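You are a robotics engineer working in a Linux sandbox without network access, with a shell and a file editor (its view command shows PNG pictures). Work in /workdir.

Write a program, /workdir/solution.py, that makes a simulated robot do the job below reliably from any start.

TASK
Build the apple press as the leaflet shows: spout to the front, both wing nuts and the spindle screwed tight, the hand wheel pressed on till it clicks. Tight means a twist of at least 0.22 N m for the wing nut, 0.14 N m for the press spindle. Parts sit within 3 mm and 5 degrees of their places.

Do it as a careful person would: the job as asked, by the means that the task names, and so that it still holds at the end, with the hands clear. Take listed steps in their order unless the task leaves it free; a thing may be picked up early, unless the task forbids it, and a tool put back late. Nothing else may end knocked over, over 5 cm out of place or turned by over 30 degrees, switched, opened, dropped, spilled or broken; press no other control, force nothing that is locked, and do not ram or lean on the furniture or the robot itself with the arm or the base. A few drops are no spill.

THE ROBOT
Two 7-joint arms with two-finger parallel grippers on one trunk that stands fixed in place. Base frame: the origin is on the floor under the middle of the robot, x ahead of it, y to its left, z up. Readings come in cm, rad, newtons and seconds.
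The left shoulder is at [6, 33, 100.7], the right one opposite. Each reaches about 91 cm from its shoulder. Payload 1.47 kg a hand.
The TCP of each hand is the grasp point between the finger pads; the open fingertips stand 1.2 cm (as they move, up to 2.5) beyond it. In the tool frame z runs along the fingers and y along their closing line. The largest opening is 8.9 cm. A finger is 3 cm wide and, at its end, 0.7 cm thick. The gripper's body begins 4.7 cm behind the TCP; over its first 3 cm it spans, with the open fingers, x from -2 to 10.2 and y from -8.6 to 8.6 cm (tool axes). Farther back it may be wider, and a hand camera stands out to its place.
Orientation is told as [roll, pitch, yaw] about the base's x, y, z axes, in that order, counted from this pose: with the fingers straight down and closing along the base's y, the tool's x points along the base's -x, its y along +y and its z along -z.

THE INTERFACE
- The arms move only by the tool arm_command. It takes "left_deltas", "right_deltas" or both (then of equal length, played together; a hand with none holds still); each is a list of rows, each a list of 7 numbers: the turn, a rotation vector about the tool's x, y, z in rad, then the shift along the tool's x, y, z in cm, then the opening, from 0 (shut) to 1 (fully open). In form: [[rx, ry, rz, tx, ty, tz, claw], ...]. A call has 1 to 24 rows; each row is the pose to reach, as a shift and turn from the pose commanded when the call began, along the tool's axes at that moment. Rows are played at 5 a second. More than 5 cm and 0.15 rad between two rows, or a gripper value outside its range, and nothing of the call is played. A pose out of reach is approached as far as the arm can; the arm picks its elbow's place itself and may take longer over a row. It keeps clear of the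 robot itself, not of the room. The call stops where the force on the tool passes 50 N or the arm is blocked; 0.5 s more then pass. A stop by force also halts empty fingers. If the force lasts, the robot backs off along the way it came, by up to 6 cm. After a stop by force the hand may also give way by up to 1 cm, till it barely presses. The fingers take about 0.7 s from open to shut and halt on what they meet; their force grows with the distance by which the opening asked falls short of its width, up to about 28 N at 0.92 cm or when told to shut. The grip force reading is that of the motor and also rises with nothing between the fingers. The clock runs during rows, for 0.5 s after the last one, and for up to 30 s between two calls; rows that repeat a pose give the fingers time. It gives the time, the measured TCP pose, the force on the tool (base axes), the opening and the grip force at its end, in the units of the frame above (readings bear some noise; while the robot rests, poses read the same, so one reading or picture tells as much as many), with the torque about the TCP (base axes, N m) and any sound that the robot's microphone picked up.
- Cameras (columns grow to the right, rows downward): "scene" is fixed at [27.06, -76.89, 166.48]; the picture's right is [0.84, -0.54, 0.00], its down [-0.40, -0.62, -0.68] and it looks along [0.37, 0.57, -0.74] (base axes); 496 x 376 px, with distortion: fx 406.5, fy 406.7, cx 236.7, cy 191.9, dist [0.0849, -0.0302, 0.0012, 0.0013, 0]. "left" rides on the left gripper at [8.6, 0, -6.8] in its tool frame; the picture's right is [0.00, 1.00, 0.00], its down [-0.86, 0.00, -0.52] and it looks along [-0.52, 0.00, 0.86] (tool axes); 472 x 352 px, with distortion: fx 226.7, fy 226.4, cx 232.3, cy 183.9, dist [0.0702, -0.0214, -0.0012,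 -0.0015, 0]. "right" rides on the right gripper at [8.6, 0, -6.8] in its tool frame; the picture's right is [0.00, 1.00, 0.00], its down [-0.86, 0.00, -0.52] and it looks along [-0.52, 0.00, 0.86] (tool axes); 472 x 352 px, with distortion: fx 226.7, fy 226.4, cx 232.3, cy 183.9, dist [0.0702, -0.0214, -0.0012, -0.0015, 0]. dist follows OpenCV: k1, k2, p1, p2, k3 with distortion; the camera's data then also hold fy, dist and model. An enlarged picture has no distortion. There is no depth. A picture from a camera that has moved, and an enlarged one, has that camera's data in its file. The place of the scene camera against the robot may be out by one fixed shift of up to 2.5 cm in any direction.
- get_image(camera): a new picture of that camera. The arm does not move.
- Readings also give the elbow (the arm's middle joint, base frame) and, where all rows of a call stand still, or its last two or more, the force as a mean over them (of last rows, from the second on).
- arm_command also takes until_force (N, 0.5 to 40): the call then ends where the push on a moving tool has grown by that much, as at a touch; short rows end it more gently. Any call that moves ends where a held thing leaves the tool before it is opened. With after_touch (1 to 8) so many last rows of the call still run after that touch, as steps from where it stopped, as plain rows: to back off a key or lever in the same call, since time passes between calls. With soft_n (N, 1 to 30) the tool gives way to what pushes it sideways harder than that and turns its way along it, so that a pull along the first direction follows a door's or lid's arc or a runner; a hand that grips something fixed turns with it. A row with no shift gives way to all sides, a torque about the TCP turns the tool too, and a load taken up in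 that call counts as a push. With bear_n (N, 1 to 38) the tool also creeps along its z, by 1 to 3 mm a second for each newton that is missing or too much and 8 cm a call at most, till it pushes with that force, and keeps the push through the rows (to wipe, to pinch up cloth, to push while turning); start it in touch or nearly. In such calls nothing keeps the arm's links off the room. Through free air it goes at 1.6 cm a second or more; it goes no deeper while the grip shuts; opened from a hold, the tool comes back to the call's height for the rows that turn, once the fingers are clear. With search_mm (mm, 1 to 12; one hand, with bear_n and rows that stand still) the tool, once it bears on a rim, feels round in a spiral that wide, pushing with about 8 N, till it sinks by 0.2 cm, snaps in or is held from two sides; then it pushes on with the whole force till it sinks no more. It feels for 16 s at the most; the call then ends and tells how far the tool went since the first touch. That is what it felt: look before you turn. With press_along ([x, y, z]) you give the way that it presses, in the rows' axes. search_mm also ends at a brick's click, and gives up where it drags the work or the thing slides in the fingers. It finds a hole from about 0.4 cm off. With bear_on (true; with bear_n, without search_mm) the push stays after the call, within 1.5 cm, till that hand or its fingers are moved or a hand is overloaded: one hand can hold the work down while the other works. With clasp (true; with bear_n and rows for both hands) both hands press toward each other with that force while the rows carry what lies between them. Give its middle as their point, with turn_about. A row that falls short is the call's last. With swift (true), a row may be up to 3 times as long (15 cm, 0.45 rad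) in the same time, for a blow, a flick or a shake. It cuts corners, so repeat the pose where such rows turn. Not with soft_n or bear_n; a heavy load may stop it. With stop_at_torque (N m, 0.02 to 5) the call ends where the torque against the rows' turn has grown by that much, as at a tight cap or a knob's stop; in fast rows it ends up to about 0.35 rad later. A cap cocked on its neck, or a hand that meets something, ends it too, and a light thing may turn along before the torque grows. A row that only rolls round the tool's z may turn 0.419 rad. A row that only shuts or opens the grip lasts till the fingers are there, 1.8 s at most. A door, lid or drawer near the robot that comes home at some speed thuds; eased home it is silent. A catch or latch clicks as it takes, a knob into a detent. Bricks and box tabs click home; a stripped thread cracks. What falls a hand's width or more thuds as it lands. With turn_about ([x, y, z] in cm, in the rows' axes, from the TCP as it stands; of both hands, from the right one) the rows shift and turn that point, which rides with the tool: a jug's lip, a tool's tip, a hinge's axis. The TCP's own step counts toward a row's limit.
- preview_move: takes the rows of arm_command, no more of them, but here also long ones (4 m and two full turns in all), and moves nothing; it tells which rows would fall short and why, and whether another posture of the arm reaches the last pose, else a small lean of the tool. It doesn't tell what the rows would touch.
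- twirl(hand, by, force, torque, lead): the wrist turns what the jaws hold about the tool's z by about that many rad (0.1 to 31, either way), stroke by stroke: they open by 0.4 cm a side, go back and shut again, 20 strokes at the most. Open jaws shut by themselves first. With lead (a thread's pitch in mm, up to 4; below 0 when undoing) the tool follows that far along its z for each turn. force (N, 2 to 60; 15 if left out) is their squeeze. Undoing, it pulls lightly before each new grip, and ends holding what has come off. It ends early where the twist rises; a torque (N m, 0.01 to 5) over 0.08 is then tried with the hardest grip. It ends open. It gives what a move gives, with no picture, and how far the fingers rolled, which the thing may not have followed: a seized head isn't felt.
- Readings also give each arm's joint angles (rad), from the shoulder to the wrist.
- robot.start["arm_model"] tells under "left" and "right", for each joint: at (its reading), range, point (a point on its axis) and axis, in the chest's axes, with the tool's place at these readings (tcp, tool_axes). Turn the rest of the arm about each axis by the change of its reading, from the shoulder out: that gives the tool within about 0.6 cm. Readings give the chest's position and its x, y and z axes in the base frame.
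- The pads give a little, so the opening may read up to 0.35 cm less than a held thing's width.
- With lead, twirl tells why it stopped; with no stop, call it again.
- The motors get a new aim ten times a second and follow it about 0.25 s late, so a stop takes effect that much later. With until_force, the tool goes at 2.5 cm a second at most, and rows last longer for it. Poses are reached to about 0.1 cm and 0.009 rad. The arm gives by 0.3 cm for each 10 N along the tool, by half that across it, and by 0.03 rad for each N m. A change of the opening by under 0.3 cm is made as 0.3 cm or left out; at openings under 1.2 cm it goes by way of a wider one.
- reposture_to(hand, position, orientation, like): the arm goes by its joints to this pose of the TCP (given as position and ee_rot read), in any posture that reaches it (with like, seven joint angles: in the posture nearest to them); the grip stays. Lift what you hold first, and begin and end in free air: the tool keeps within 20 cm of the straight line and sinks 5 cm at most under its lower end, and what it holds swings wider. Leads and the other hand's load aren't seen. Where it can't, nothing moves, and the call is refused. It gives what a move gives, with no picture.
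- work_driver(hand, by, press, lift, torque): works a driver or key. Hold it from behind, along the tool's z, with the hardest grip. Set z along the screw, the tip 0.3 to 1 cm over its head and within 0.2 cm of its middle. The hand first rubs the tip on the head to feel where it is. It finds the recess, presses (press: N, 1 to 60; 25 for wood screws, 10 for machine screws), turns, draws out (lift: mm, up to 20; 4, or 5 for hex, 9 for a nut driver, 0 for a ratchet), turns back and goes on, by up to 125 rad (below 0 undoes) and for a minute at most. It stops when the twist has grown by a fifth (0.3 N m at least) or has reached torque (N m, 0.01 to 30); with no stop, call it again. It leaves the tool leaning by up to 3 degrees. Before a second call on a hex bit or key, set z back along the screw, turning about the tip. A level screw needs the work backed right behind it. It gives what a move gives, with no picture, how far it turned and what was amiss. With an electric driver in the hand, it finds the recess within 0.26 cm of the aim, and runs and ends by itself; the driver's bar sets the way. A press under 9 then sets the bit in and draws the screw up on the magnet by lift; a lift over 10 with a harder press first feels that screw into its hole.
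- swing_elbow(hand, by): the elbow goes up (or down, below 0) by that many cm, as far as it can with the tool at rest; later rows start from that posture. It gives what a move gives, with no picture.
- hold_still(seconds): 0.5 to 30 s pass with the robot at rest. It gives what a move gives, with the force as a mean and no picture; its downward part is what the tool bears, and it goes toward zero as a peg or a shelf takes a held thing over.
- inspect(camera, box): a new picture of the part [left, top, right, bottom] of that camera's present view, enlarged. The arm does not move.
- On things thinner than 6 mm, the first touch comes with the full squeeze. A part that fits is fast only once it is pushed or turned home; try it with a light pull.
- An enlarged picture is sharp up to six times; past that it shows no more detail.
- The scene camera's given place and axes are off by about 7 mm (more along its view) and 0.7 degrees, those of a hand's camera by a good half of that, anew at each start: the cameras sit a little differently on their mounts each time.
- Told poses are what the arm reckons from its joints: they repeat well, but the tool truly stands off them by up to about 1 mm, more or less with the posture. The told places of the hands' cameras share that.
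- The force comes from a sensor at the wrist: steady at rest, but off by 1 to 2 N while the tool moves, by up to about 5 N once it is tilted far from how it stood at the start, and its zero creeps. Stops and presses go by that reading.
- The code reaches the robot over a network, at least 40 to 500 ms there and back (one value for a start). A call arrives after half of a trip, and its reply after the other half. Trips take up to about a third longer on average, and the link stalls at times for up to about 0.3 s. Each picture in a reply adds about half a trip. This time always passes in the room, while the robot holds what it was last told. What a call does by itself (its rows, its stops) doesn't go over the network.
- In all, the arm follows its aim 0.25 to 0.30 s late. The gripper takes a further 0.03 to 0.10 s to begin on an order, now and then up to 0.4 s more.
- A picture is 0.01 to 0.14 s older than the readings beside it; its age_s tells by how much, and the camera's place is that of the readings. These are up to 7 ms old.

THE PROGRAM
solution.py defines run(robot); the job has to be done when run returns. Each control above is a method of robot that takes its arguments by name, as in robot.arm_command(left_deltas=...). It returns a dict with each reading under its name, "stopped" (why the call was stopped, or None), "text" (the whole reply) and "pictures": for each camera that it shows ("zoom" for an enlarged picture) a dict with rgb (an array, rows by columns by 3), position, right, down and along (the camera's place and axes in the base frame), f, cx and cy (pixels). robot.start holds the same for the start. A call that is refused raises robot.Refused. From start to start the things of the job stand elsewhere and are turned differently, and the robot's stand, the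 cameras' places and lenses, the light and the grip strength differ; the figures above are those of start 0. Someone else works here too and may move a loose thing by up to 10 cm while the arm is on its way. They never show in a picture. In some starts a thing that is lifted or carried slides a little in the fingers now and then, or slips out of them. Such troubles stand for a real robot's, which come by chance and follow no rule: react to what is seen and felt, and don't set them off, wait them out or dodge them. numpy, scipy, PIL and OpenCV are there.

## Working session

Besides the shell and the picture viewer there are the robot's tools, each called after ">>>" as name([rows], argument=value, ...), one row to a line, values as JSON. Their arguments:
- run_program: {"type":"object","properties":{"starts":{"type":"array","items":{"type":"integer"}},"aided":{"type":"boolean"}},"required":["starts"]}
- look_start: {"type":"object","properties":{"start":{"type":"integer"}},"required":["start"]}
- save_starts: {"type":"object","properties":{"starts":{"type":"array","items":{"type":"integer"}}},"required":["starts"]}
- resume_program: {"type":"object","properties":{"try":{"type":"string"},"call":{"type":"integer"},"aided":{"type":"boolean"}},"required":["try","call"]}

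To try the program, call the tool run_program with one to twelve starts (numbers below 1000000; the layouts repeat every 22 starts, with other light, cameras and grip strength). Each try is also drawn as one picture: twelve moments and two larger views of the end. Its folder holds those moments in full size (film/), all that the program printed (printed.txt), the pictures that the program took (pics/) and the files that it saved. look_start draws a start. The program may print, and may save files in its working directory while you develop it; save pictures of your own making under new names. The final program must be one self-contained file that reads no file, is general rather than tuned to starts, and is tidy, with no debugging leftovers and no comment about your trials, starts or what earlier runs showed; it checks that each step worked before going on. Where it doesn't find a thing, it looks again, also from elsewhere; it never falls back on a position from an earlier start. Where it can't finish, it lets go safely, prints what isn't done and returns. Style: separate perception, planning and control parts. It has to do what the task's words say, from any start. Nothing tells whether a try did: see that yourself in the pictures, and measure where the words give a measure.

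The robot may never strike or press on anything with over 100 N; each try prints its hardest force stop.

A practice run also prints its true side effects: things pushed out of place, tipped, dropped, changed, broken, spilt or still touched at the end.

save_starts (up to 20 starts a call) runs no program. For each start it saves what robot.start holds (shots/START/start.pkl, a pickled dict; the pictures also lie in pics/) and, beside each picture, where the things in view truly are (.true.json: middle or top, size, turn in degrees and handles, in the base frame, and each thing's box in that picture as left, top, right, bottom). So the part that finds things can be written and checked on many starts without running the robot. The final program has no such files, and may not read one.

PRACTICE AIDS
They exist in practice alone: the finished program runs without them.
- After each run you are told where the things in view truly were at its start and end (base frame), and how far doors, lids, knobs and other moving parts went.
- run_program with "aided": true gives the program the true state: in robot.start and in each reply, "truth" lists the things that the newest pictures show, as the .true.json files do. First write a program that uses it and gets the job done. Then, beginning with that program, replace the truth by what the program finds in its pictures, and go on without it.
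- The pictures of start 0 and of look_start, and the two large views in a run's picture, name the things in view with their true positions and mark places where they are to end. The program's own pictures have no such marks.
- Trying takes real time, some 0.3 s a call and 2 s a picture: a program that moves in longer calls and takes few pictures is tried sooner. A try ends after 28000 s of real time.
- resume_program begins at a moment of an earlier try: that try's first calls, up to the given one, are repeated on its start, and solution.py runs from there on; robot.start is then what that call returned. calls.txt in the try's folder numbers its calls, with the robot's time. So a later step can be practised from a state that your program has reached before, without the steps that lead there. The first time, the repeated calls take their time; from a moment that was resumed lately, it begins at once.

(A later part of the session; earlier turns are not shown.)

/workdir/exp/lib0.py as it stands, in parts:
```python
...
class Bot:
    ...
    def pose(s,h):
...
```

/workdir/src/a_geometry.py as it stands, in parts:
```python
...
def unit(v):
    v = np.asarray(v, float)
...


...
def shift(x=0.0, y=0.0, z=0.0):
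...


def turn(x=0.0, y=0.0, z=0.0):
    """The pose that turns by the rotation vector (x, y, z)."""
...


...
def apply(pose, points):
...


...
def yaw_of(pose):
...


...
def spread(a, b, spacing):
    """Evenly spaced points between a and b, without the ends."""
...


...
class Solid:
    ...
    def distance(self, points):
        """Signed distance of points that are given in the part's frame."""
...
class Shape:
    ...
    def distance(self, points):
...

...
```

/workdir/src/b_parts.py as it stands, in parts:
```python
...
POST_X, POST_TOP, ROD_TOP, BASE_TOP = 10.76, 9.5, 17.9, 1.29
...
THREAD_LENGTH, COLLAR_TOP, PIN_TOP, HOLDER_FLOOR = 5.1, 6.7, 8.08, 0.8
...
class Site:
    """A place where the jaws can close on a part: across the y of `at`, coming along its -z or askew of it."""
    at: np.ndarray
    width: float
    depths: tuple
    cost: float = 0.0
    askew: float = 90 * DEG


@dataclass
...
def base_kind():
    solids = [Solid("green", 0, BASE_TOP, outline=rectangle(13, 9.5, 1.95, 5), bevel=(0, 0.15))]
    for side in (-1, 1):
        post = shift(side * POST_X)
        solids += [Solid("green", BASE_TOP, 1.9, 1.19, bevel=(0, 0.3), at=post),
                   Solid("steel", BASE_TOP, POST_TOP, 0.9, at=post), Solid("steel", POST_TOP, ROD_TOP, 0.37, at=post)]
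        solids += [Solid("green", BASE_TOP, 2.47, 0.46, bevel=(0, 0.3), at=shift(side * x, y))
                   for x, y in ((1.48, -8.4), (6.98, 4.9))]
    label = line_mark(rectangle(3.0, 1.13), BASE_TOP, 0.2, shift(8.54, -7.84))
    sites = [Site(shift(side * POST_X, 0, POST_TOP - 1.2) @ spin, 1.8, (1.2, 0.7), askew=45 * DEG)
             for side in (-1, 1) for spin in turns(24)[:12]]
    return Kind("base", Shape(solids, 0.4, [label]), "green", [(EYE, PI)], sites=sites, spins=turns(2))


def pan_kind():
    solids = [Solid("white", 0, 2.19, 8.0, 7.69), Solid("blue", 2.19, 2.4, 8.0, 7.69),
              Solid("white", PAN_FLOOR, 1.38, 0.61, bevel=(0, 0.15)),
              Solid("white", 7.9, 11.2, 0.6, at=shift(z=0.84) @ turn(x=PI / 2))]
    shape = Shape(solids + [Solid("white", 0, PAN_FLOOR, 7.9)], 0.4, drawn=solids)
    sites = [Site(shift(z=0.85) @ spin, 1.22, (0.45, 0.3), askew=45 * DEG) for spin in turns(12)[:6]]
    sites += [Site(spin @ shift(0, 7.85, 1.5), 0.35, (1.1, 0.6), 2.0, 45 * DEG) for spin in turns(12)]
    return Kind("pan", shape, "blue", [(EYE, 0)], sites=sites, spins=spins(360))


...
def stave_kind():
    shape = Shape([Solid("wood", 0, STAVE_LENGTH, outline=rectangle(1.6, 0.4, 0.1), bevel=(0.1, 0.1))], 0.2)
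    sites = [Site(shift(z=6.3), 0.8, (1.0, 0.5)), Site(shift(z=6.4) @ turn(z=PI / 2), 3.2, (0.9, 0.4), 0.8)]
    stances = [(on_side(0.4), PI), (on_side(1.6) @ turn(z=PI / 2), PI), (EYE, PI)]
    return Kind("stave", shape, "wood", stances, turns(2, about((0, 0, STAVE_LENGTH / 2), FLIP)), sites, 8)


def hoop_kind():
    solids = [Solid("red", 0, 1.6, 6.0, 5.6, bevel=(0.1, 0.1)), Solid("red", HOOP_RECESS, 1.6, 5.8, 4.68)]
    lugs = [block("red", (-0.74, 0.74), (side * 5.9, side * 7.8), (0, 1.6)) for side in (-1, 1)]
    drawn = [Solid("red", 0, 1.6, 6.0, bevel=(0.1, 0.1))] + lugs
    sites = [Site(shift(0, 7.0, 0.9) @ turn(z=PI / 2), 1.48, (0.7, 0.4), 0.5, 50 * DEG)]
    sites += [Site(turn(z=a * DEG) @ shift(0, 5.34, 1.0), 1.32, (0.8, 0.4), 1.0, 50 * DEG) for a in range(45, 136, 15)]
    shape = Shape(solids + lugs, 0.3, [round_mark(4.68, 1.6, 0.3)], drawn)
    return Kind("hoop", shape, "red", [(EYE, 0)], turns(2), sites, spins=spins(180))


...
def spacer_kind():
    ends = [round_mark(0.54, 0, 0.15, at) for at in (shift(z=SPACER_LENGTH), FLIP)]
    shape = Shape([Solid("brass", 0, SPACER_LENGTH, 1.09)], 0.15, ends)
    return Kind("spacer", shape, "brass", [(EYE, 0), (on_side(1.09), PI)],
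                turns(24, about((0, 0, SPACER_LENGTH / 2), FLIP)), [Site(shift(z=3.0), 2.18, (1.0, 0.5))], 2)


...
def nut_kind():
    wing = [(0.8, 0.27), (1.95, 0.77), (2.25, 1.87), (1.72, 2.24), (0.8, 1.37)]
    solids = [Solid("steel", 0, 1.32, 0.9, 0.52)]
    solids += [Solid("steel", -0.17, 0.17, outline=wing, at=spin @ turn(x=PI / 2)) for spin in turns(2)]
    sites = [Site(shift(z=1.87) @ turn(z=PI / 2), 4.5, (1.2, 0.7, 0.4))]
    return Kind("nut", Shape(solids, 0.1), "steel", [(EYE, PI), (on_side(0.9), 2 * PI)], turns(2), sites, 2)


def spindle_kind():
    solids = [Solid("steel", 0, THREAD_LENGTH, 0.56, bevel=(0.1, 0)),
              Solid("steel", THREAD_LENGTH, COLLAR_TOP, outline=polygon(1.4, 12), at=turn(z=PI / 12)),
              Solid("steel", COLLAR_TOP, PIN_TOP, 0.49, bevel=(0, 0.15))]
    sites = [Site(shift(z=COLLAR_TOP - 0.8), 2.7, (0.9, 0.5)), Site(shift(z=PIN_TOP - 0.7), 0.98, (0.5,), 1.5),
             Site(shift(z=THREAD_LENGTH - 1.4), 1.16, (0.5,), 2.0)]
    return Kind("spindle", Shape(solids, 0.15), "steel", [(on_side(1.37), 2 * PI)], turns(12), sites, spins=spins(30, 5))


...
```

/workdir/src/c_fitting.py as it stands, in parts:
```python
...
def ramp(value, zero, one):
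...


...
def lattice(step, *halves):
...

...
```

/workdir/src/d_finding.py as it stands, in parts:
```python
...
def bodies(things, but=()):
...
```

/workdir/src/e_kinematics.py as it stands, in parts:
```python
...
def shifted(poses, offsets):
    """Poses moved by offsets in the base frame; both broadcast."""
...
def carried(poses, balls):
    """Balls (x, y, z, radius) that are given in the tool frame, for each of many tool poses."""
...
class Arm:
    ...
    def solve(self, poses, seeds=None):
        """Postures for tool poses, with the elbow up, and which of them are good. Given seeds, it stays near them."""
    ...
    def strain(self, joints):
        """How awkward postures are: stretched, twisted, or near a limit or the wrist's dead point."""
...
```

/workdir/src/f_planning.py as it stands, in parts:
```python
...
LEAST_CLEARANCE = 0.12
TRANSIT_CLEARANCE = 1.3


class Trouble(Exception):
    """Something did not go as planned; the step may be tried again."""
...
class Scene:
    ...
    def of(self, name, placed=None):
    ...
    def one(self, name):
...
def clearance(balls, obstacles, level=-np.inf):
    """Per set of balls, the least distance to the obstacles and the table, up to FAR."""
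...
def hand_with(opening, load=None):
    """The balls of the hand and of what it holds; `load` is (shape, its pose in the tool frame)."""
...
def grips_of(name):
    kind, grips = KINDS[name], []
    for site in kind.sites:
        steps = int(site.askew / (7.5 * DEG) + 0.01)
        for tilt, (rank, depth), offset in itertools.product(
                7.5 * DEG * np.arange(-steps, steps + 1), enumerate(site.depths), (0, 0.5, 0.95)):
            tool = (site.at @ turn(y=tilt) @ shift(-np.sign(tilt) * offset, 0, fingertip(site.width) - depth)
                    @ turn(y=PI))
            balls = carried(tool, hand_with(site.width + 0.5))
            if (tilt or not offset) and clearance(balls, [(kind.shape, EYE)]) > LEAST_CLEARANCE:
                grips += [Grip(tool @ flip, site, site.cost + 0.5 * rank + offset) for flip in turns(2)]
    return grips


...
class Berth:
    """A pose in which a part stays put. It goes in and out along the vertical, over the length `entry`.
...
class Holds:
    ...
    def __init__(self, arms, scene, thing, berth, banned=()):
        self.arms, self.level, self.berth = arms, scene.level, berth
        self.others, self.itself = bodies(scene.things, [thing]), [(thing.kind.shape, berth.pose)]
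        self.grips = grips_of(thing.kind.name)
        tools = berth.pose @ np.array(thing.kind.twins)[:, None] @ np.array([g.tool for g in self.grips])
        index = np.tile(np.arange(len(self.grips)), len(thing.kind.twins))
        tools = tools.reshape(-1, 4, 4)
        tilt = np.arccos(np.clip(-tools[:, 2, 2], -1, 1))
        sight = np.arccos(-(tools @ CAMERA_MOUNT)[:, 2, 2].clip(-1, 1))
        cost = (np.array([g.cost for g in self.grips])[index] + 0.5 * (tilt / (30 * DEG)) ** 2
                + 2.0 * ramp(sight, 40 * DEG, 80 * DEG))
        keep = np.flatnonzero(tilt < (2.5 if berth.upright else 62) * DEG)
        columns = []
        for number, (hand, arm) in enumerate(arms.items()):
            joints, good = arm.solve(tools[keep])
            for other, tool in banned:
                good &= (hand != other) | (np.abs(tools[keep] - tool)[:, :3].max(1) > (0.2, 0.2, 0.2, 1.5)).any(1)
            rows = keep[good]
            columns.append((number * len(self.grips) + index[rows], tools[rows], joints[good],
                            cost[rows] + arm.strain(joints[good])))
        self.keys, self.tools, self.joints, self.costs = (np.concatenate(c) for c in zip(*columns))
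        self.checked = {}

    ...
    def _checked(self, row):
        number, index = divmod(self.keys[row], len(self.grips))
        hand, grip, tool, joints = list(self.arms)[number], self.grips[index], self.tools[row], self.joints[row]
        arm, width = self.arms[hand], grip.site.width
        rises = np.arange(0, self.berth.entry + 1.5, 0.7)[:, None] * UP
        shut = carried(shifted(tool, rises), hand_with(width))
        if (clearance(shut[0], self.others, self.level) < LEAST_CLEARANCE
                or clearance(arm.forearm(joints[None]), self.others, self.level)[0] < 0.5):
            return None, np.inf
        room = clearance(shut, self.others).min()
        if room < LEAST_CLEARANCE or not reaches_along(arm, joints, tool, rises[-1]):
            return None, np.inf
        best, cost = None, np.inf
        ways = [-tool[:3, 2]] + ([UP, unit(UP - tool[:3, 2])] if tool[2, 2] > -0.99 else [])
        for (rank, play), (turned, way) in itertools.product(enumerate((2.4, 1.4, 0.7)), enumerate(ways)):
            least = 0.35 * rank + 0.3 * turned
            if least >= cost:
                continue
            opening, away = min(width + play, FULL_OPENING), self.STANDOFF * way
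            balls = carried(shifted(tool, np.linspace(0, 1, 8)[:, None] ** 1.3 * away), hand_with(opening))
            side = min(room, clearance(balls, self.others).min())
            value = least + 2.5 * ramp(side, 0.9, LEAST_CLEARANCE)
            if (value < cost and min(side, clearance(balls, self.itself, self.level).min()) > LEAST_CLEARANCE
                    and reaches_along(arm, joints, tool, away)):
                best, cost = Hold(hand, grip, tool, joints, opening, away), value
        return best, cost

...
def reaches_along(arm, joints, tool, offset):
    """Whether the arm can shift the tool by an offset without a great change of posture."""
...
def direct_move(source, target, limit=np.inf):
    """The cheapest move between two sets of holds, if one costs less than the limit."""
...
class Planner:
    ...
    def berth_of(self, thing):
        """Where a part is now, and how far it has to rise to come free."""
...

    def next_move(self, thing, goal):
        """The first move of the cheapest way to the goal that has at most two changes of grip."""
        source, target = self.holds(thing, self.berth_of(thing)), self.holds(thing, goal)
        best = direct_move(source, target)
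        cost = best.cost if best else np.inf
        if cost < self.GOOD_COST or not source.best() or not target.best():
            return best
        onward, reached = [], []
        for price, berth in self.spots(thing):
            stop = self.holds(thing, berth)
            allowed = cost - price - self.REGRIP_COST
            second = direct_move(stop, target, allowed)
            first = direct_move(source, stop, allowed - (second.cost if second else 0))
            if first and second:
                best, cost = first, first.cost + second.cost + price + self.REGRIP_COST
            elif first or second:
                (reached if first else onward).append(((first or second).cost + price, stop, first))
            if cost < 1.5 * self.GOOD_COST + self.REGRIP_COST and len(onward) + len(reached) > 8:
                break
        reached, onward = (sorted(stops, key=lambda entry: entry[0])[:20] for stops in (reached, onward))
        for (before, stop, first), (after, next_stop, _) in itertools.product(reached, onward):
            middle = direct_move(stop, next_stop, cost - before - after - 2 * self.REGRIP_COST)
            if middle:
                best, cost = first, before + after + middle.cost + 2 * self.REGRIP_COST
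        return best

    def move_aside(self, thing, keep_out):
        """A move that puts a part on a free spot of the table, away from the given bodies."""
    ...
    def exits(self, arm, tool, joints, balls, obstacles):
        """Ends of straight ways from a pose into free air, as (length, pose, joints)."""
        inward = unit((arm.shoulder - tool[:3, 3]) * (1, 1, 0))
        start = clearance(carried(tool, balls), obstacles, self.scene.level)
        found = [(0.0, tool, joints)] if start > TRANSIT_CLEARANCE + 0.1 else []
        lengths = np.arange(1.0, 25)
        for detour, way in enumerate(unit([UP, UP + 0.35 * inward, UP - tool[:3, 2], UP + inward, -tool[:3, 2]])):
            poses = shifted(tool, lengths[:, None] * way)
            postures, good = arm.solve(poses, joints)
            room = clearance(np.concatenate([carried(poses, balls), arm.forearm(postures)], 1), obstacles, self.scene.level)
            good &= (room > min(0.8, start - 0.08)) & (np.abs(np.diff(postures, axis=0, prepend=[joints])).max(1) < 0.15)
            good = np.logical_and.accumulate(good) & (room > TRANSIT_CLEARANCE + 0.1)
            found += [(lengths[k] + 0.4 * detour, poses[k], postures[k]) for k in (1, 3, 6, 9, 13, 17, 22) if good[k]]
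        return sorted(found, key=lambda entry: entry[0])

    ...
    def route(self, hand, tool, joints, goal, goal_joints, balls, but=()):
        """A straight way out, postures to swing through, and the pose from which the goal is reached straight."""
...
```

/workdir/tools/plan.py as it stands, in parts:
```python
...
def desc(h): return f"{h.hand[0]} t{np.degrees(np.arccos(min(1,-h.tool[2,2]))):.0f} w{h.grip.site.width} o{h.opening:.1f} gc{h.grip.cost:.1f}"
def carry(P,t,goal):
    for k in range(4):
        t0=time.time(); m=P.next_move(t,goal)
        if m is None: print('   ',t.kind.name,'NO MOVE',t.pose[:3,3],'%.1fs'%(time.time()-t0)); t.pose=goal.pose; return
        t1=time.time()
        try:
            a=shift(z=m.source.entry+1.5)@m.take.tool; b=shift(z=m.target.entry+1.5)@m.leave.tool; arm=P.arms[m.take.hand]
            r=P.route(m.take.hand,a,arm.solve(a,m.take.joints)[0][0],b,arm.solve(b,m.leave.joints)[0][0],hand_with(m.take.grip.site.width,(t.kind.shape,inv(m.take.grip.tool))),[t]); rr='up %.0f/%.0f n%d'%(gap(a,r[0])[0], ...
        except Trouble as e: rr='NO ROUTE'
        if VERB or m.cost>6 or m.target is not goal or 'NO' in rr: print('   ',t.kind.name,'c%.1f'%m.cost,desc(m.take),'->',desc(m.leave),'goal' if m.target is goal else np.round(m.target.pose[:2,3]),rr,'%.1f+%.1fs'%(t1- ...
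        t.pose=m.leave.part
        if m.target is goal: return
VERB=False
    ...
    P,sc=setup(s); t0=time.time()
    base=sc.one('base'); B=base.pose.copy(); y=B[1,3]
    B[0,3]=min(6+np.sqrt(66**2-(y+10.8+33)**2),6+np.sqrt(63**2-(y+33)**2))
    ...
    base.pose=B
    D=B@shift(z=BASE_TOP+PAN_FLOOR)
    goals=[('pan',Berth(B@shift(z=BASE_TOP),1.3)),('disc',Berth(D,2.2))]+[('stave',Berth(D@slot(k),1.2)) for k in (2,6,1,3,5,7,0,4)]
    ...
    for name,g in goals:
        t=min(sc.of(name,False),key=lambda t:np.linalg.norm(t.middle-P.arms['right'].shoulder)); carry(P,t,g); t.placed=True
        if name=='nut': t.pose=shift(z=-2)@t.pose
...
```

```bash
cd /workdir; python3 - <<'E'
s=open('/workdir/src/b_parts.py').read()
s=s.replace('''    """A place where the jaws can close on a part: across the y of `at`, coming along its -z or askew of it."""''','''    """A place where the jaws can close on a part: across the y of `at`, coming along its -z or askew of it.

    The fingertips reach one of the `depths` beyond it; askew, the pads may stand off sideways by `offsets`.
    """''')
s=s.replace("    askew: float = 90 * DEG\n","    askew: float = 90 * DEG\n    offsets: tuple = (0, 0.5, 0.95)\n")
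s=s.replace("Site(shift(z=6.4) @ turn(z=PI / 2), 3.2, (0.9, 0.4), 0.8)]","\n             Site(shift(z=6.4) @ turn(z=PI / 2), 3.2, (0.9, 0.4, 0.1), 0.8, offsets=(0, 0.5, -0.8, -1.2))]").replace("(1.0, 0.5)), \n","(1.0, 0.5)),\n")
s=s.replace("4.5, (1.2, 0.7, 0.4))]","4.5, (1.2, 0.7, 0.5, 0.35), offsets=(0, 0.5, -0.5, -0.7, -0.9))]")
s=s.replace("[Site(shift(z=3.0), 2.18, (1.0, 0.5))], 2)","\n                [Site(shift(z=3.0), 2.18, (1.0, 0.5), offsets=(0, 0.5, -0.7))], 2)").replace("FLIP)), \n","FLIP)),\n")
s=s.replace('''    sites = [Site(shift(z=COLLAR_TOP - 0.8), 2.7, (0.9, 0.5)), Site(shift(z=PIN_TOP - 0.7), 0.98, (0.5,), 1.5),
             Site(shift(z=THREAD_LENGTH - 1.4), 1.16, (0.5,), 2.0)]''','''    sites = [Site(shift(z=COLLAR_TOP - 0.8), 2.7, (0.9, 0.5), offsets=(0, 0.5, -0.5, -0.9)),
             Site(shift(z=PIN_TOP - 0.6), 0.98, (0.5,), 1.5, offsets=(0, 1.2)),
             Site(shift(z=THREAD_LENGTH - 1.7), 1.16, (0.5,), 2.0, offsets=(0, -0.9))]''')
s=s.replace("sites = [Site(shift(0, 7.0, 0.9) @ turn(z=PI / 2), 1.48, (0.7, 0.4), 0.5, 50 * DEG)]","sites = [Site(shift(0, y, 1.0) @ turn(z=PI / 2), 1.48, (0.8, 0.5, 0.25), 0.5, 50 * DEG) for y in (7.1, 7.7)]")
s=s.replace("shift(0, 5.34, 1.0), 1.32, (0.8, 0.4), 1.0, 50 * DEG) for a in range(45, 136, 15)]","shift(0, 5.22, 1.0), 1.56, (0.8, 0.4), 1.5, 50 * DEG) for a in range(30, 151, 15)]")
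open('/workdir/src/b_parts.py','w').write(s)
s=open('/workdir/src/f_planning.py').read()
s=s.replace("enumerate(site.depths), (0, 0.5, 0.95)):","enumerate(site.depths), site.offsets):").replace("site.cost + 0.5 * rank + offset)","site.cost + 0.5 * rank + abs(offset))")
s=s.replace('''            joints, good = arm.solve(tools[keep])
''','''            joints, good = arm.solve(tools[keep])
            raised = joints.copy()
            raised[good], good[good] = arm.solve(shifted(tools[keep][good], UP * (berth.entry + 3.0)), joints[good])
            good &= np.abs(raised - joints).max(1) < 0.3 + 0.06 * berth.entry
''')
s=s.replace("cost[rows] + arm.strain(joints[good])))","cost[rows] + np.maximum(arm.strain(joints[good]), arm.strain(raised[good]))))")
s=s.replace("        if room < LEAST_CLEARANCE or not reaches_along(arm, joints, tool, rises[-1]):","        if room < LEAST_CLEARANCE:")
s=s.replace("UP + inward, -tool[:3, 2]])):","UP + inward, -tool[:3, 2], 0.3 * UP + inward])):")
open('/workdir/src/f_planning.py','w').write(s)
E
timeout 550 python3 tools/plan.py 0 > /tmp/d1 2>&1 & timeout 550 python3 tools/plan.py 2 4 > /tmp/d2 2>&1; wait; grep -v "stave c[12]" /tmp/d1; cat /tmp/d2
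```

```text
0 [ 63.149 -10.784]
   aside beam (np.float64(0.1), 'l t0 w3.4 o5.8 gc0.0', array([64., 48.]))
   aside nut (np.float64(1.1), 'r t0 w4.5 o6.9 gc0.5', array([ 59., -32.]))
    pan c2.2 l t15 w1.22 o3.6 gc0.9 -> l t15 w1.22 o3.6 gc0.9 [73. 21.] up 0/0 n2 7.2+0.3s
    pan c1.8 l t0 w1.22 o3.6 gc0.0 -> l t0 w1.22 o3.6 gc0.0 goal NO ROUTE 0.7+2.2s
    disc c1.1 r t8 w3.16 o5.6 gc0.5 -> r t8 w3.16 o5.6 gc0.5 goal up 0/10 n2 0.5+2.7s
    stave c3.4 l t23 w0.8 o3.2 gc0.0 -> l t23 w0.8 o3.2 gc0.0 goal up 0/10 n2 1.0+0.4s
    hoop c2.2 r t8 w1.48 o3.9 gc1.0 -> r t8 w1.48 o3.9 gc1.0 goal up 0/7 n2 0.4+2.5s
    plate c0.6 l t8 w3.18 o5.6 gc0.0 -> l t8 w3.18 o4.6 gc0.0 goal up 0/4 n2 2.2+0.4s
    spacer c0.4 r t0 w2.18 o4.6 gc0.0 -> r t0 w2.18 o4.6 gc0.0 goal up 0/4 n2 3.9+0.3s
    spacer c1.8 r t30 w2.18 o4.6 gc0.0 -> r t30 w2.18 o4.6 gc0.0 goal up 0/2 n2 1.5+0.4s
    beam c1.5 l t15 w3.4 o5.8 gc0.5 -> l t15 w3.4 o5.8 gc0.5 goal up 0/2 n2 0.2+0.4s
    nut c1.1 r t0 w4.5 o6.9 gc0.5 -> r t0 w4.5 o6.9 gc0.5 [ 57. -67.] up 0/2 n2 10.3+0.2s
    nut c7.0 r t60 w4.5 o6.9 gc1.4 -> r t30 w4.5 o6.9 gc1.4 [ 56. -68.] up 4/10 n2 4.8+0.6s
    nut c0.1 r t0 w4.5 o6.9 gc0.0 -> r t0 w4.5 o6.9 gc0.0 goal up 0/2 n2 0.1+0.3s
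    nut c9.0 r t38 w4.5 o6.9 gc2.0 -> r t52 w4.5 o6.9 gc2.0 [ 54. -58.] up 10/0 n2 6.2+0.7s
    nut c0.1 r t0 w4.5 o6.9 gc0.0 -> r t0 w4.5 o6.9 gc0.0 goal up 4/4 n2 0.1+3.6s
    spindle c0.0 r t0 w2.7 o5.1 gc0.0 -> r t0 w2.7 o5.1 gc0.0 goal up 0/10 n2 0.3+2.7s
    wheel c0.2 r t0 w2.6 o5.0 gc0.0 -> r t0 w2.6 o5.0 gc0.0 goal up 0/10 n2 0.7+3.7s
   total 94s
2 [ 62.738 -10.083]
   aside beam (np.float64(0.1), 'l t0 w3.4 o5.8 gc0.0', array([64., 44.]))
    hoop c4.5 r t15 w1.56 o4.0 gc2.0 -> r t15 w1.56 o4.0 gc2.0 [ 74. -48.] up 0/2 n2 4.5+0.3s
    nut c9.1 r t53 w4.5 o6.9 gc1.9 -> r t37 w4.5 o6.9 gc1.9 [ 68. -30.] up 2/14 n2 7.5+1.3s
    nut c1.9 r t0 w4.5 o6.9 gc0.5 -> r t0 w4.5 o6.9 gc0.5 [ 55. -65.] up 10/0 n2 17.9+1.2s
    nut c7.1 r t60 w4.5 o6.9 gc1.4 -> r t30 w4.5 o6.9 gc1.4 [ 54. -66.] up 2/2 n2 4.1+0.1s
    spindle c5.5 r t5 w0.98 o3.4 gc2.7 -> r t0 w0.98 o3.4 gc2.7 [ 57. -30.] up 2/0 n2 10.3+0.2s
    spindle c5.1 r t30 w2.7 o5.1 gc0.5 -> r t60 w2.7 o5.1 gc0.5 [ 64. -42.] up 0/2 n2 6.1+0.2s
   total 114s
4 [ 65. -18.]
   aside beam (np.float64(0.0), 'l t0 w3.4 o5.8 gc0.0', array([64., 40.]))
   aside nut (np.float64(0.0), 'r t0 w4.5 o6.9 gc0.0', array([ 52., -74.]))
    pan NO MOVE [83.909  7.638 74.   ] 5.1s
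    spindle NO MOVE [ 88.148 -44.782  75.37 ] 0.0s
   total 67s
```

```bash
cd /workdir
python3 - <<'E'
s=open('/workdir/src/b_parts.py').read()
s=s.replace("1.22, (0.45, 0.3), askew=45 * DEG)","1.22, (0.4, 0.25, 0.1), askew=45 * DEG)")
s=s.replace("Site(spin @ shift(0, 7.85, 1.5), 0.35, (1.1, 0.6), 2.0, 45 * DEG)","Site(spin @ shift(0, 7.77, 1.5), 0.47, (1.0, 0.5), 4.0, 45 * DEG)")
s=s.replace("1.8, (1.2, 0.7), askew=45 * DEG)\n             for side","1.8, (1.4,), 0.0, 45 * DEG, (0,))\n             for side")
open('/workdir/src/b_parts.py','w').write(s)
s=open('/workdir/src/f_planning.py').read()
s=s.replace('''            good &= np.abs(raised - joints).max(1) < 0.3 + 0.06 * berth.entry
''','''            good &= np.abs(raised - joints).max(1) < 0.3 + 0.06 * berth.entry
            _, headroom = arm.solve(shifted(tools[keep][good], UP * (berth.entry + 10.0)), raised[good])
''')
s=s.replace('''            for other, tool in banned:
                good &= (hand != other) | (np.abs(tools[keep] - tool)[:, :3].max(1) > (0.2, 0.2, 0.2, 1.5)).any(1)
''','')
s=s.replace('''            raised = joints.copy()
''','''            for tool in (tool for other, tool in banned if other == hand):
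                good &= (np.abs(tools[keep] - tool)[:, :3].max(1) > (0.7, 0.7, 0.1, 2.0)).any(1)
            raised = joints.copy()
''')
s=s.replace('''            columns.append((number * len(self.grips) + index[rows], tools[rows], joints[good],
                            cost[rows] + np.maximum(arm.strain(joints[good]), arm.strain(raised[good]))))''','''            strain = np.maximum(arm.strain(joints[good]), arm.strain(raised[good])) + 1.5 * ~headroom
            columns.append((number * len(self.grips) + index[rows], tools[rows], joints[good], cost[rows] + strain))''')
s=s.replace('''    def next_move(self, thing, goal):
        """The first move of the cheapest way to the goal that has at most two changes of grip."""
''','''    def routable(self, thing, plan):
        """The move that `plan` gives, planned anew till the loaded hand has a route for it."""
        for _ in range(12):
            move = plan()
            if move is None:
                break
            arm, grip = self.arms[move.take.hand], move.take.grip
            ends = [(hold, shift(z=berth.entry + HOVER) @ hold.tool)
                    for hold, berth in ((move.take, move.source), (move.leave, move.target))]
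            postures = [arm.solve(pose, hold.joints)[0][0] for hold, pose in ends]
            try:
                self.route(move.take.hand, ends[0][1], postures[0], ends[1][1], postures[1],
                           hand_with(grip.site.width, (thing.kind.shape, inv(grip.tool))), [thing])
                return move
            except Trouble:
                self.ban(ends[np.argmax([joints[3] for joints in postures])][0])
        raise Trouble("no way to move the " + thing.kind.name)

    def ban(self, hold):
        self.banned.append((hold.hand, hold.tool))

    def easiest(self, things, goal):
        """Which of several equal parts is the easiest to bring to the goal."""
        if len(things) == 1:
            return things[0]
        target, best, cost = self.holds(things[0], goal), None, np.inf
        for thing in things:
            move = direct_move(self.holds(thing, self.berth_of(thing)), target, cost)
            if move:
                best, cost = thing, move.cost
        return best or min(things, key=lambda t: np.linalg.norm(t.middle - goal.pose[:3, 3]))

    def next_move(self, thing, goal):
        """The first move of the cheapest way to the goal that has at most two changes of grip."""
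''')
s=s.replace("TRANSIT_CLEARANCE = 1.3\n","TRANSIT_CLEARANCE = 1.3\nHOVER = 1.5\n")
s=s.replace("self.berth.entry + 1.5, 0.7)","self.berth.entry + HOVER, 0.7)")
s+='''

def posts_of(base):
    return apply(base, [(-POST_X, 0, 0), (POST_X, 0, 0)])


def dragged(base, post, offset):
    """The poses of the base while one post is pulled along; the other post trails behind it."""
    posts, poses = posts_of(base), []
    for lead in np.linspace(posts[post], posts[post] + offset, 2 + int(np.linalg.norm(offset)))[1:]:
        posts[1 - post], posts[post] = lead + 2 * POST_X * unit(posts[1 - post] - lead), lead
        across = posts[1] - posts[0]
        poses.append(shift(*posts.mean(0)) @ turn(z=np.arctan2(across[1], across[0])))
    return poses


class Walk:
    """Plans how the base is pulled, post by post, to where a hand can work straight down on all its screws."""

    ROD_REACH, MIDDLE_REACH = 66.0, 63.5

    def __init__(self, planner):
        self.planner, self.scene, self.base = planner, planner.scene, planner.scene.one("base")
        rim = self.base.kind.shape.solids[0].outline
        rim = np.vstack([spread(a, b, 1.0) for a, b in zip(rim, np.roll(rim, -1, axis=0))])
        self.rim = np.column_stack([rim, np.full(len(rim), 1.0), np.zeros(len(rim))])
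        self.target = self.base.pose

    def shortfall(self, poses):
        """How much farther out the base stands than is comfortable."""
        shoulders = np.array([arm.shoulder[:2] for arm in self.planner.arms.values()])
        places = poses[..., None, :2, 3] + np.array([[-POST_X], [0], [POST_X]]) * poses[..., None, :2, 0]
        radii = np.linalg.norm(places[..., None, :] - shoulders, axis=-1).min(-1)
        return (radii - (self.ROD_REACH, self.MIDDLE_REACH, self.ROD_REACH)).max(-1)

    def room(self, poses, things):
        return clearance(carried(np.array(poses), self.rim), bodies(things, [self.base]))

    def next_pull(self, base, things, lengths):
        """The post to pull next and how far, as long a step as the things in the way allow."""
        errors = posts_of(self.target) - posts_of(base)
        sizes, least = np.linalg.norm(errors, axis=1), min(0.5, self.room([base], things)[0] - 0.1)
        for post, length in itertools.product(np.argsort(-sizes), lengths):
            offset = unit(errors[post]) * min(length, sizes[post])
            if sizes[post] > 0.8 and self.room(dragged(base, post, offset), things).min() > least:
                return post, offset
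        return None

    def plan(self):
        """Chooses where the base is to stand, and gives the poses through which it passes."""
        base, fixed = self.base.pose, [t for t in self.scene.things if not t.kind.sites]
        steps = lattice(1.0, 22, 12, 9)
        poses = shifted(np.array([base @ turn(z=10 * DEG * k) for k in range(-9, 10)])[steps[:, 2].astype(int) + 9],
                        steps * (1, 1, 0))
        costs = np.linalg.norm(steps * (1, 1, 2.5), axis=1) + 8 * np.maximum(self.shortfall(poses) + 0.7, 0)
        order = np.argsort(costs)[:1500]
        poses, costs = poses[order], costs[order]
        rims = carried(poses, self.rim)[..., :3]
        overhang = self.scene.table.distance(rims.reshape(-1, 3)).reshape(len(poses), -1).max(1)
        costs += np.where((overhang < 1.0) & (self.room(poses, fixed) > 1.5), 0, np.inf)
        for thing in self.scene.things:
            costs += ramp(self.room(poses, [thing]), 2.5, 1.5) * (0.6 * thing.kind.shape.extent if thing.kind.name != "beam" else 0)
        for k in np.argsort(costs)[:30]:
            self.target, way = poses[k], [base]
            while len(way) < 120 and (pull := self.next_pull(way[-1], fixed, (3.0, 1.5))):
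                way += dragged(way[-1], *pull)
            if gap(way[-1], self.target)[0] < 1.2:
                return way
        self.target = base
        return [base]

    def hold(self, post, offset):
        """A hold on a post from which the arm can pull it by the offset."""
        holds = self.planner.holds(self.base, Berth(self.base.pose))
        near = np.linalg.norm((holds.tools[:, :3, 3] - posts_of(self.base.pose)[post])[:, :2], axis=1) < POST_X
        holds.costs[~near] = np.inf
        holds.costs += 0.8 * np.abs(holds.tools[:, :3, 0] @ unit(offset))
        while hold := holds.best():
            arm = self.planner.arms[hold.hand]
            balls = carried(shifted(hold.tool, np.linspace(0, 1, 6)[:, None] * offset), hand_with(hold.opening))
            if (reaches_along(arm, hold.joints, hold.tool, offset) and reaches_along(arm, hold.joints, hold.tool, offset + hold.away)
                    and clearance(balls, holds.others).min() > 1.0
                    and clearance(carried(hold.tool, hand_with(hold.opening)[hand_with(hold.opening)[:, 3] > 0]), holds.itself) > 0.8):
                return hold
            holds.costs[np.argmin(holds.costs)] = np.inf
        raise Trouble("no hold on a post of the base")
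'''
open('/workdir/src/f_planning.py','w').write(s)
s=open('/workdir/tools/plan.py').read()
a=s.index("    base=sc.one('base')"); b=s.index("    D=B@shift")
s=s[:a]+'''    base=sc.one('base'); W=Walk(P); way=W.plan(); print(s,base.pose[:2,3],round(yaw_of(base.pose)/DEG),'->',W.target[:2,3],round(yaw_of(W.target)/DEG),len(way),'short %.1f'%W.shortfall(W.target),'%.1fs'%(time.time()-t0))
    ko=[(base.kind.shape,p) for p in way[::3]+way[-1:]]
    for t in sc.things:
        if t is not base and t.kind.sites and W.room(way,[t]).min()<1.0:
            m=P.routable(t,lambda:P.move_aside(t,ko))
            print('   aside',t.kind.name,m and (round(m.cost,1),desc(m.take),np.round(m.target.pose[:2,3])))
            if m: t.pose=m.leave.part
    line=''
    while (pull:=W.next_pull(base.pose,sc.things,(7,5,3,1.5))) and W.shortfall(base.pose)>0:
        h=W.hold(*pull); line+=' p%d %.1f %s;'%(pull[0],np.linalg.norm(pull[1]),desc(h)[:6]); base.pose=dragged(base.pose,*pull)[-1]
    print('   ',line,'short %.1f'%W.shortfall(base.pose),'%.1fs'%(time.time()-t0)); B=base.pose
'''+s[b:]
s=s.replace("t0=time.time(); m=P.next_move(t,goal)","t0=time.time()\n        try: m=P.routable(t,lambda:P.next_move(t,goal))\n        except Trouble: m=None")
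a=s.index("        try:\n            a=shift"); b=s.index("        if VERB or")
s=s[:a]+"        rr='bans %d'%len(P.banned) if P.banned else ''; P.banned.clear()\n"+s[b:]
s=s.replace("'NO' in rr","rr").replace("t=min(sc.of(name,False),key=lambda t:np.linalg.norm(t.middle-P.arms['right'].shoulder));","t=P.easiest(sc.of(name,False),g);")
open('/workdir/tools/plan.py','w').write(s)
E
timeout 570 python3 tools/plan.py 0 4 8 9 > /tmp/d1 2>&1 & timeout 570 python3 tools/plan.py 3 5 6 11 > /tmp/d2 2>&1; wait; cat /tmp/d1 /tmp/d2 | sed 's/np.float64//;s/array//'
```

```text
0 [ 72.307 -10.784] 94 -> [ 65.307 -12.784] 104 18 short -0.8 1.0s
   aside beam ((0.1), 'l t0 w3.4 o5.8 gc0.0', ([64., 48.]))
   aside nut ((1.1), 'r t0 w4.5 o6.9 gc0.5', ([ 53., -57.]))
     p1 7.0 l t30 ; p0 5.4 r t30 ; p1 2.1 r t30 ; short -0.8 18.1s
    pan c2.4 l t15 w1.22 o3.6 gc1.0 -> l t15 w1.22 o3.6 gc1.0 [73. 21.]  11.0+0.0s
    stave c5.6 r t30 w0.8 o3.2 gc1.0 -> r t30 w0.8 o3.2 gc1.0 goal bans 2 11.6+0.0s
    nut c1.1 r t0 w4.5 o6.9 gc0.5 -> r t0 w4.5 o6.9 gc0.5 [ 57. -67.]  13.2+0.0s
    nut c7.0 r t60 w4.5 o6.9 gc1.4 -> r t30 w4.5 o6.9 gc1.4 [ 56. -68.]  4.0+0.0s
    nut c1.1 r t0 w4.5 o6.9 gc0.5 -> r t0 w4.5 o6.9 gc0.5 [ 55. -67.]  12.1+0.0s
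    nut c7.0 r t60 w4.5 o6.9 gc1.4 -> r t30 w4.5 o6.9 gc1.4 [ 54. -68.]  4.6+0.0s
   total 155s
4 [ 72.534 -18.527] 1 -> [ 65.534 -18.527] -59 31 short -0.8 0.7s
   aside beam ((0.2), 'l t8 w3.4 o5.8 gc0.0', ([64., 40.]))
     p1 7.0 r t30 ; p0 7.0 l t30 ; p1 7.0 r t30 ; p0 2.4 l t30 ; p1 1.5 r t30 ; short -0.8 5.9s
    spindle NO MOVE [ 88.148 -44.782  75.37 ] 0.0s
   total 80s
8 [ 73.754 -21.489] -87 -> [ 67.754 -21.489] -87 15 short -0.7 0.8s
   aside beam ((0.2), 'l t8 w3.4 o5.8 gc0.0', ([64., 26.]))
     p0 6.0 r t30 ; p1 5.8 r t30 ; short -0.7 5.5s
    beam c0.0 l t0 w3.4 o5.8 gc0.0 -> l t0 w3.4 o5.8 gc0.0 [64. 28.]  2.2+0.0s
    nut c1.7 r t0 w4.5 o6.9 gc0.5 -> r t0 w4.5 o6.9 gc0.5 [ 55. -75.]  13.3+0.0s
    nut c7.1 r t60 w4.5 o6.9 gc1.4 -> r t30 w4.5 o6.9 gc1.4 [ 54. -74.]  6.0+0.0s
    spindle c5.6 r t10 w0.98 o3.4 gc2.7 -> r t0 w0.98 o3.4 gc2.7 [ 52. -46.]  13.3+0.0s
    spindle c5.1 r t30 w2.7 o5.1 gc0.5 -> r t60 w2.7 o5.1 gc0.5 [ 64. -52.]  9.1+0.0s
   total 142s
9 [ 74.208 -10.095] -90 -> [ 64.208 -11.095] -80 25 short -1.0 0.7s
   aside beam ((0.0), 'l t0 w3.4 o5.8 gc0.0', ([64., 40.]))
   aside spacer ((0.0), 'r t0 w2.18 o4.6 gc0.0', ([ 54., -60.]))
   aside nut ((1.1), 'r t0 w4.5 o6.9 gc0.5', ([ 53., -69.]))
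     p0 7.0 l t30 ; p1 7.0 r t30 ; p0 4.9 l t30 ; short -0.8 22.5s
    nut c1.1 r t0 w4.5 o6.9 gc0.5 -> r t0 w4.5 o6.9 gc0.5 [ 55. -69.]  12.1+0.0s
    nut c7.0 r t60 w4.5 o6.9 gc1.4 -> r t30 w4.5 o6.9 gc1.4 [ 54. -70.]  5.4+0.0s
    spindle c5.5 r t5 w0.98 o3.4 gc2.7 -> r t0 w0.98 o3.4 gc2.7 [ 57. -30.]  12.5+0.0s
    spindle c5.1 r t30 w2.7 o5.1 gc0.5 -> r t60 w2.7 o5.1 gc0.5 [ 68. -37.]  7.4+0.0s
   total 156s
3 [72.899 -8.773] -89 -> [63.899 -8.773] -79 24 short -0.7 1.0s
   aside beam ((0.1), 'l t0 w3.4 o5.8 gc0.0', ([64., 48.]))
     p0 7.0 r t30 ; p1 6.9 r t30 ; p0 3.8 r t30 ; short -0.7 6.3s
    hoop c6.4 r t30 w1.56 o4.0 gc2.5 -> r t30 w1.56 o4.0 gc2.5 [ 66. -66.]  4.3+0.0s
    nut c1.1 r t0 w4.5 o6.9 gc0.5 -> r t0 w4.5 o6.9 gc0.5 [ 64. -37.]  12.2+0.0s
    nut c7.1 r t60 w4.5 o6.9 gc1.4 -> r t30 w4.5 o6.9 gc1.4 [ 64. -38.]  5.4+0.0s
   total 119s
5 [ 72.5   -11.268] -89 -> [63.5   -8.268] -89 24 short -0.9 0.7s
   aside beam ((0.4), 'l t0 w3.4 o4.8 gc0.0', ([64., 50.]))
     p1 7.0 r t30 ; p0 7.0 r t30 ; p1 2.4 r t30 ; p0 2.3 r t30 ; short -0.9 5.4s
    pan c2.6 l t8 w1.22 o3.6 gc0.5 -> l t8 w1.22 o3.6 gc0.5 goal bans 4 15.9+0.0s
    nut c1.5 r t0 w4.5 o5.9 gc0.5 -> r t0 w4.5 o6.9 gc0.5 [ 57. -63.]  24.0+0.0s
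    nut c7.1 r t60 w4.5 o6.9 gc1.4 -> r t30 w4.5 o6.9 gc1.4 [ 56. -64.]  5.2+0.0s
    nut c2.6 r t15 w4.5 o6.9 gc1.0 -> r t15 w4.5 o6.9 gc1.0 [ 59. -63.]  21.6+0.0s
    nut c7.0 r t60 w4.5 o6.9 gc1.4 -> r t30 w4.5 o6.9 gc1.4 [ 58. -64.]  5.0+0.0s
   total 162s
6 [72.157 -9.557] -86 -> [ 65.157 -12.557] -76 19 short -0.9 0.7s
   aside beam ((0.1), 'l t0 w3.4 o5.8 gc0.0', ([64., 42.]))
     p0 7.0 l t30 ; p1 5.6 r t30 ; p0 2.4 r t30 ; short -0.9 5.7s
    hoop c4.5 r t15 w1.56 o4.0 gc2.0 -> r t15 w1.56 o4.0 gc2.0 [ 74. -48.]  5.0+0.0s
    spindle c0.8 r t5 w2.7 o5.1 gc0.0 -> r t0 w2.7 o5.1 gc0.0 [ 54. -34.]  15.6+0.0s
    spindle c5.0 r t30 w2.7 o5.1 gc0.5 -> r t60 w2.7 o5.1 gc0.5 [ 64. -42.]  11.6+0.0s
   total 117s
11 [ 72.765 -11.18 ] -91 -> [ 63.765 -10.18 ] -81 23 short -1.2 0.8s
   aside beam ((0.1), 'l t0 w3.4 o5.8 gc0.0', ([64., 48.]))
     p0 7.0 l t30 ; p1 6.8 r t30 ; p0 3.8 r t30 ; short -1.2 5.5s
    pan c1.3 l t8 w1.22 o3.6 gc0.5 -> l t8 w1.22 o3.6 gc0.5 [75. 21.]  10.5+0.0s
    nut c8.4 r t60 w4.5 o6.9 gc1.4 -> r t30 w4.5 o6.9 gc1.4 [ 54. -62.]  6.1+0.0s
    spindle c7.6 r t15 w0.98 o3.4 gc2.7 -> r t0 w0.98 o3.4 gc2.7 [ 56. -58.]  14.5+0.0s
    spindle c5.3 r t30 w2.7 o5.1 gc0.5 -> r t60 w2.7 o5.1 gc0.5 [ 62. -33.]  4.8+0.0s
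   total 140s
```

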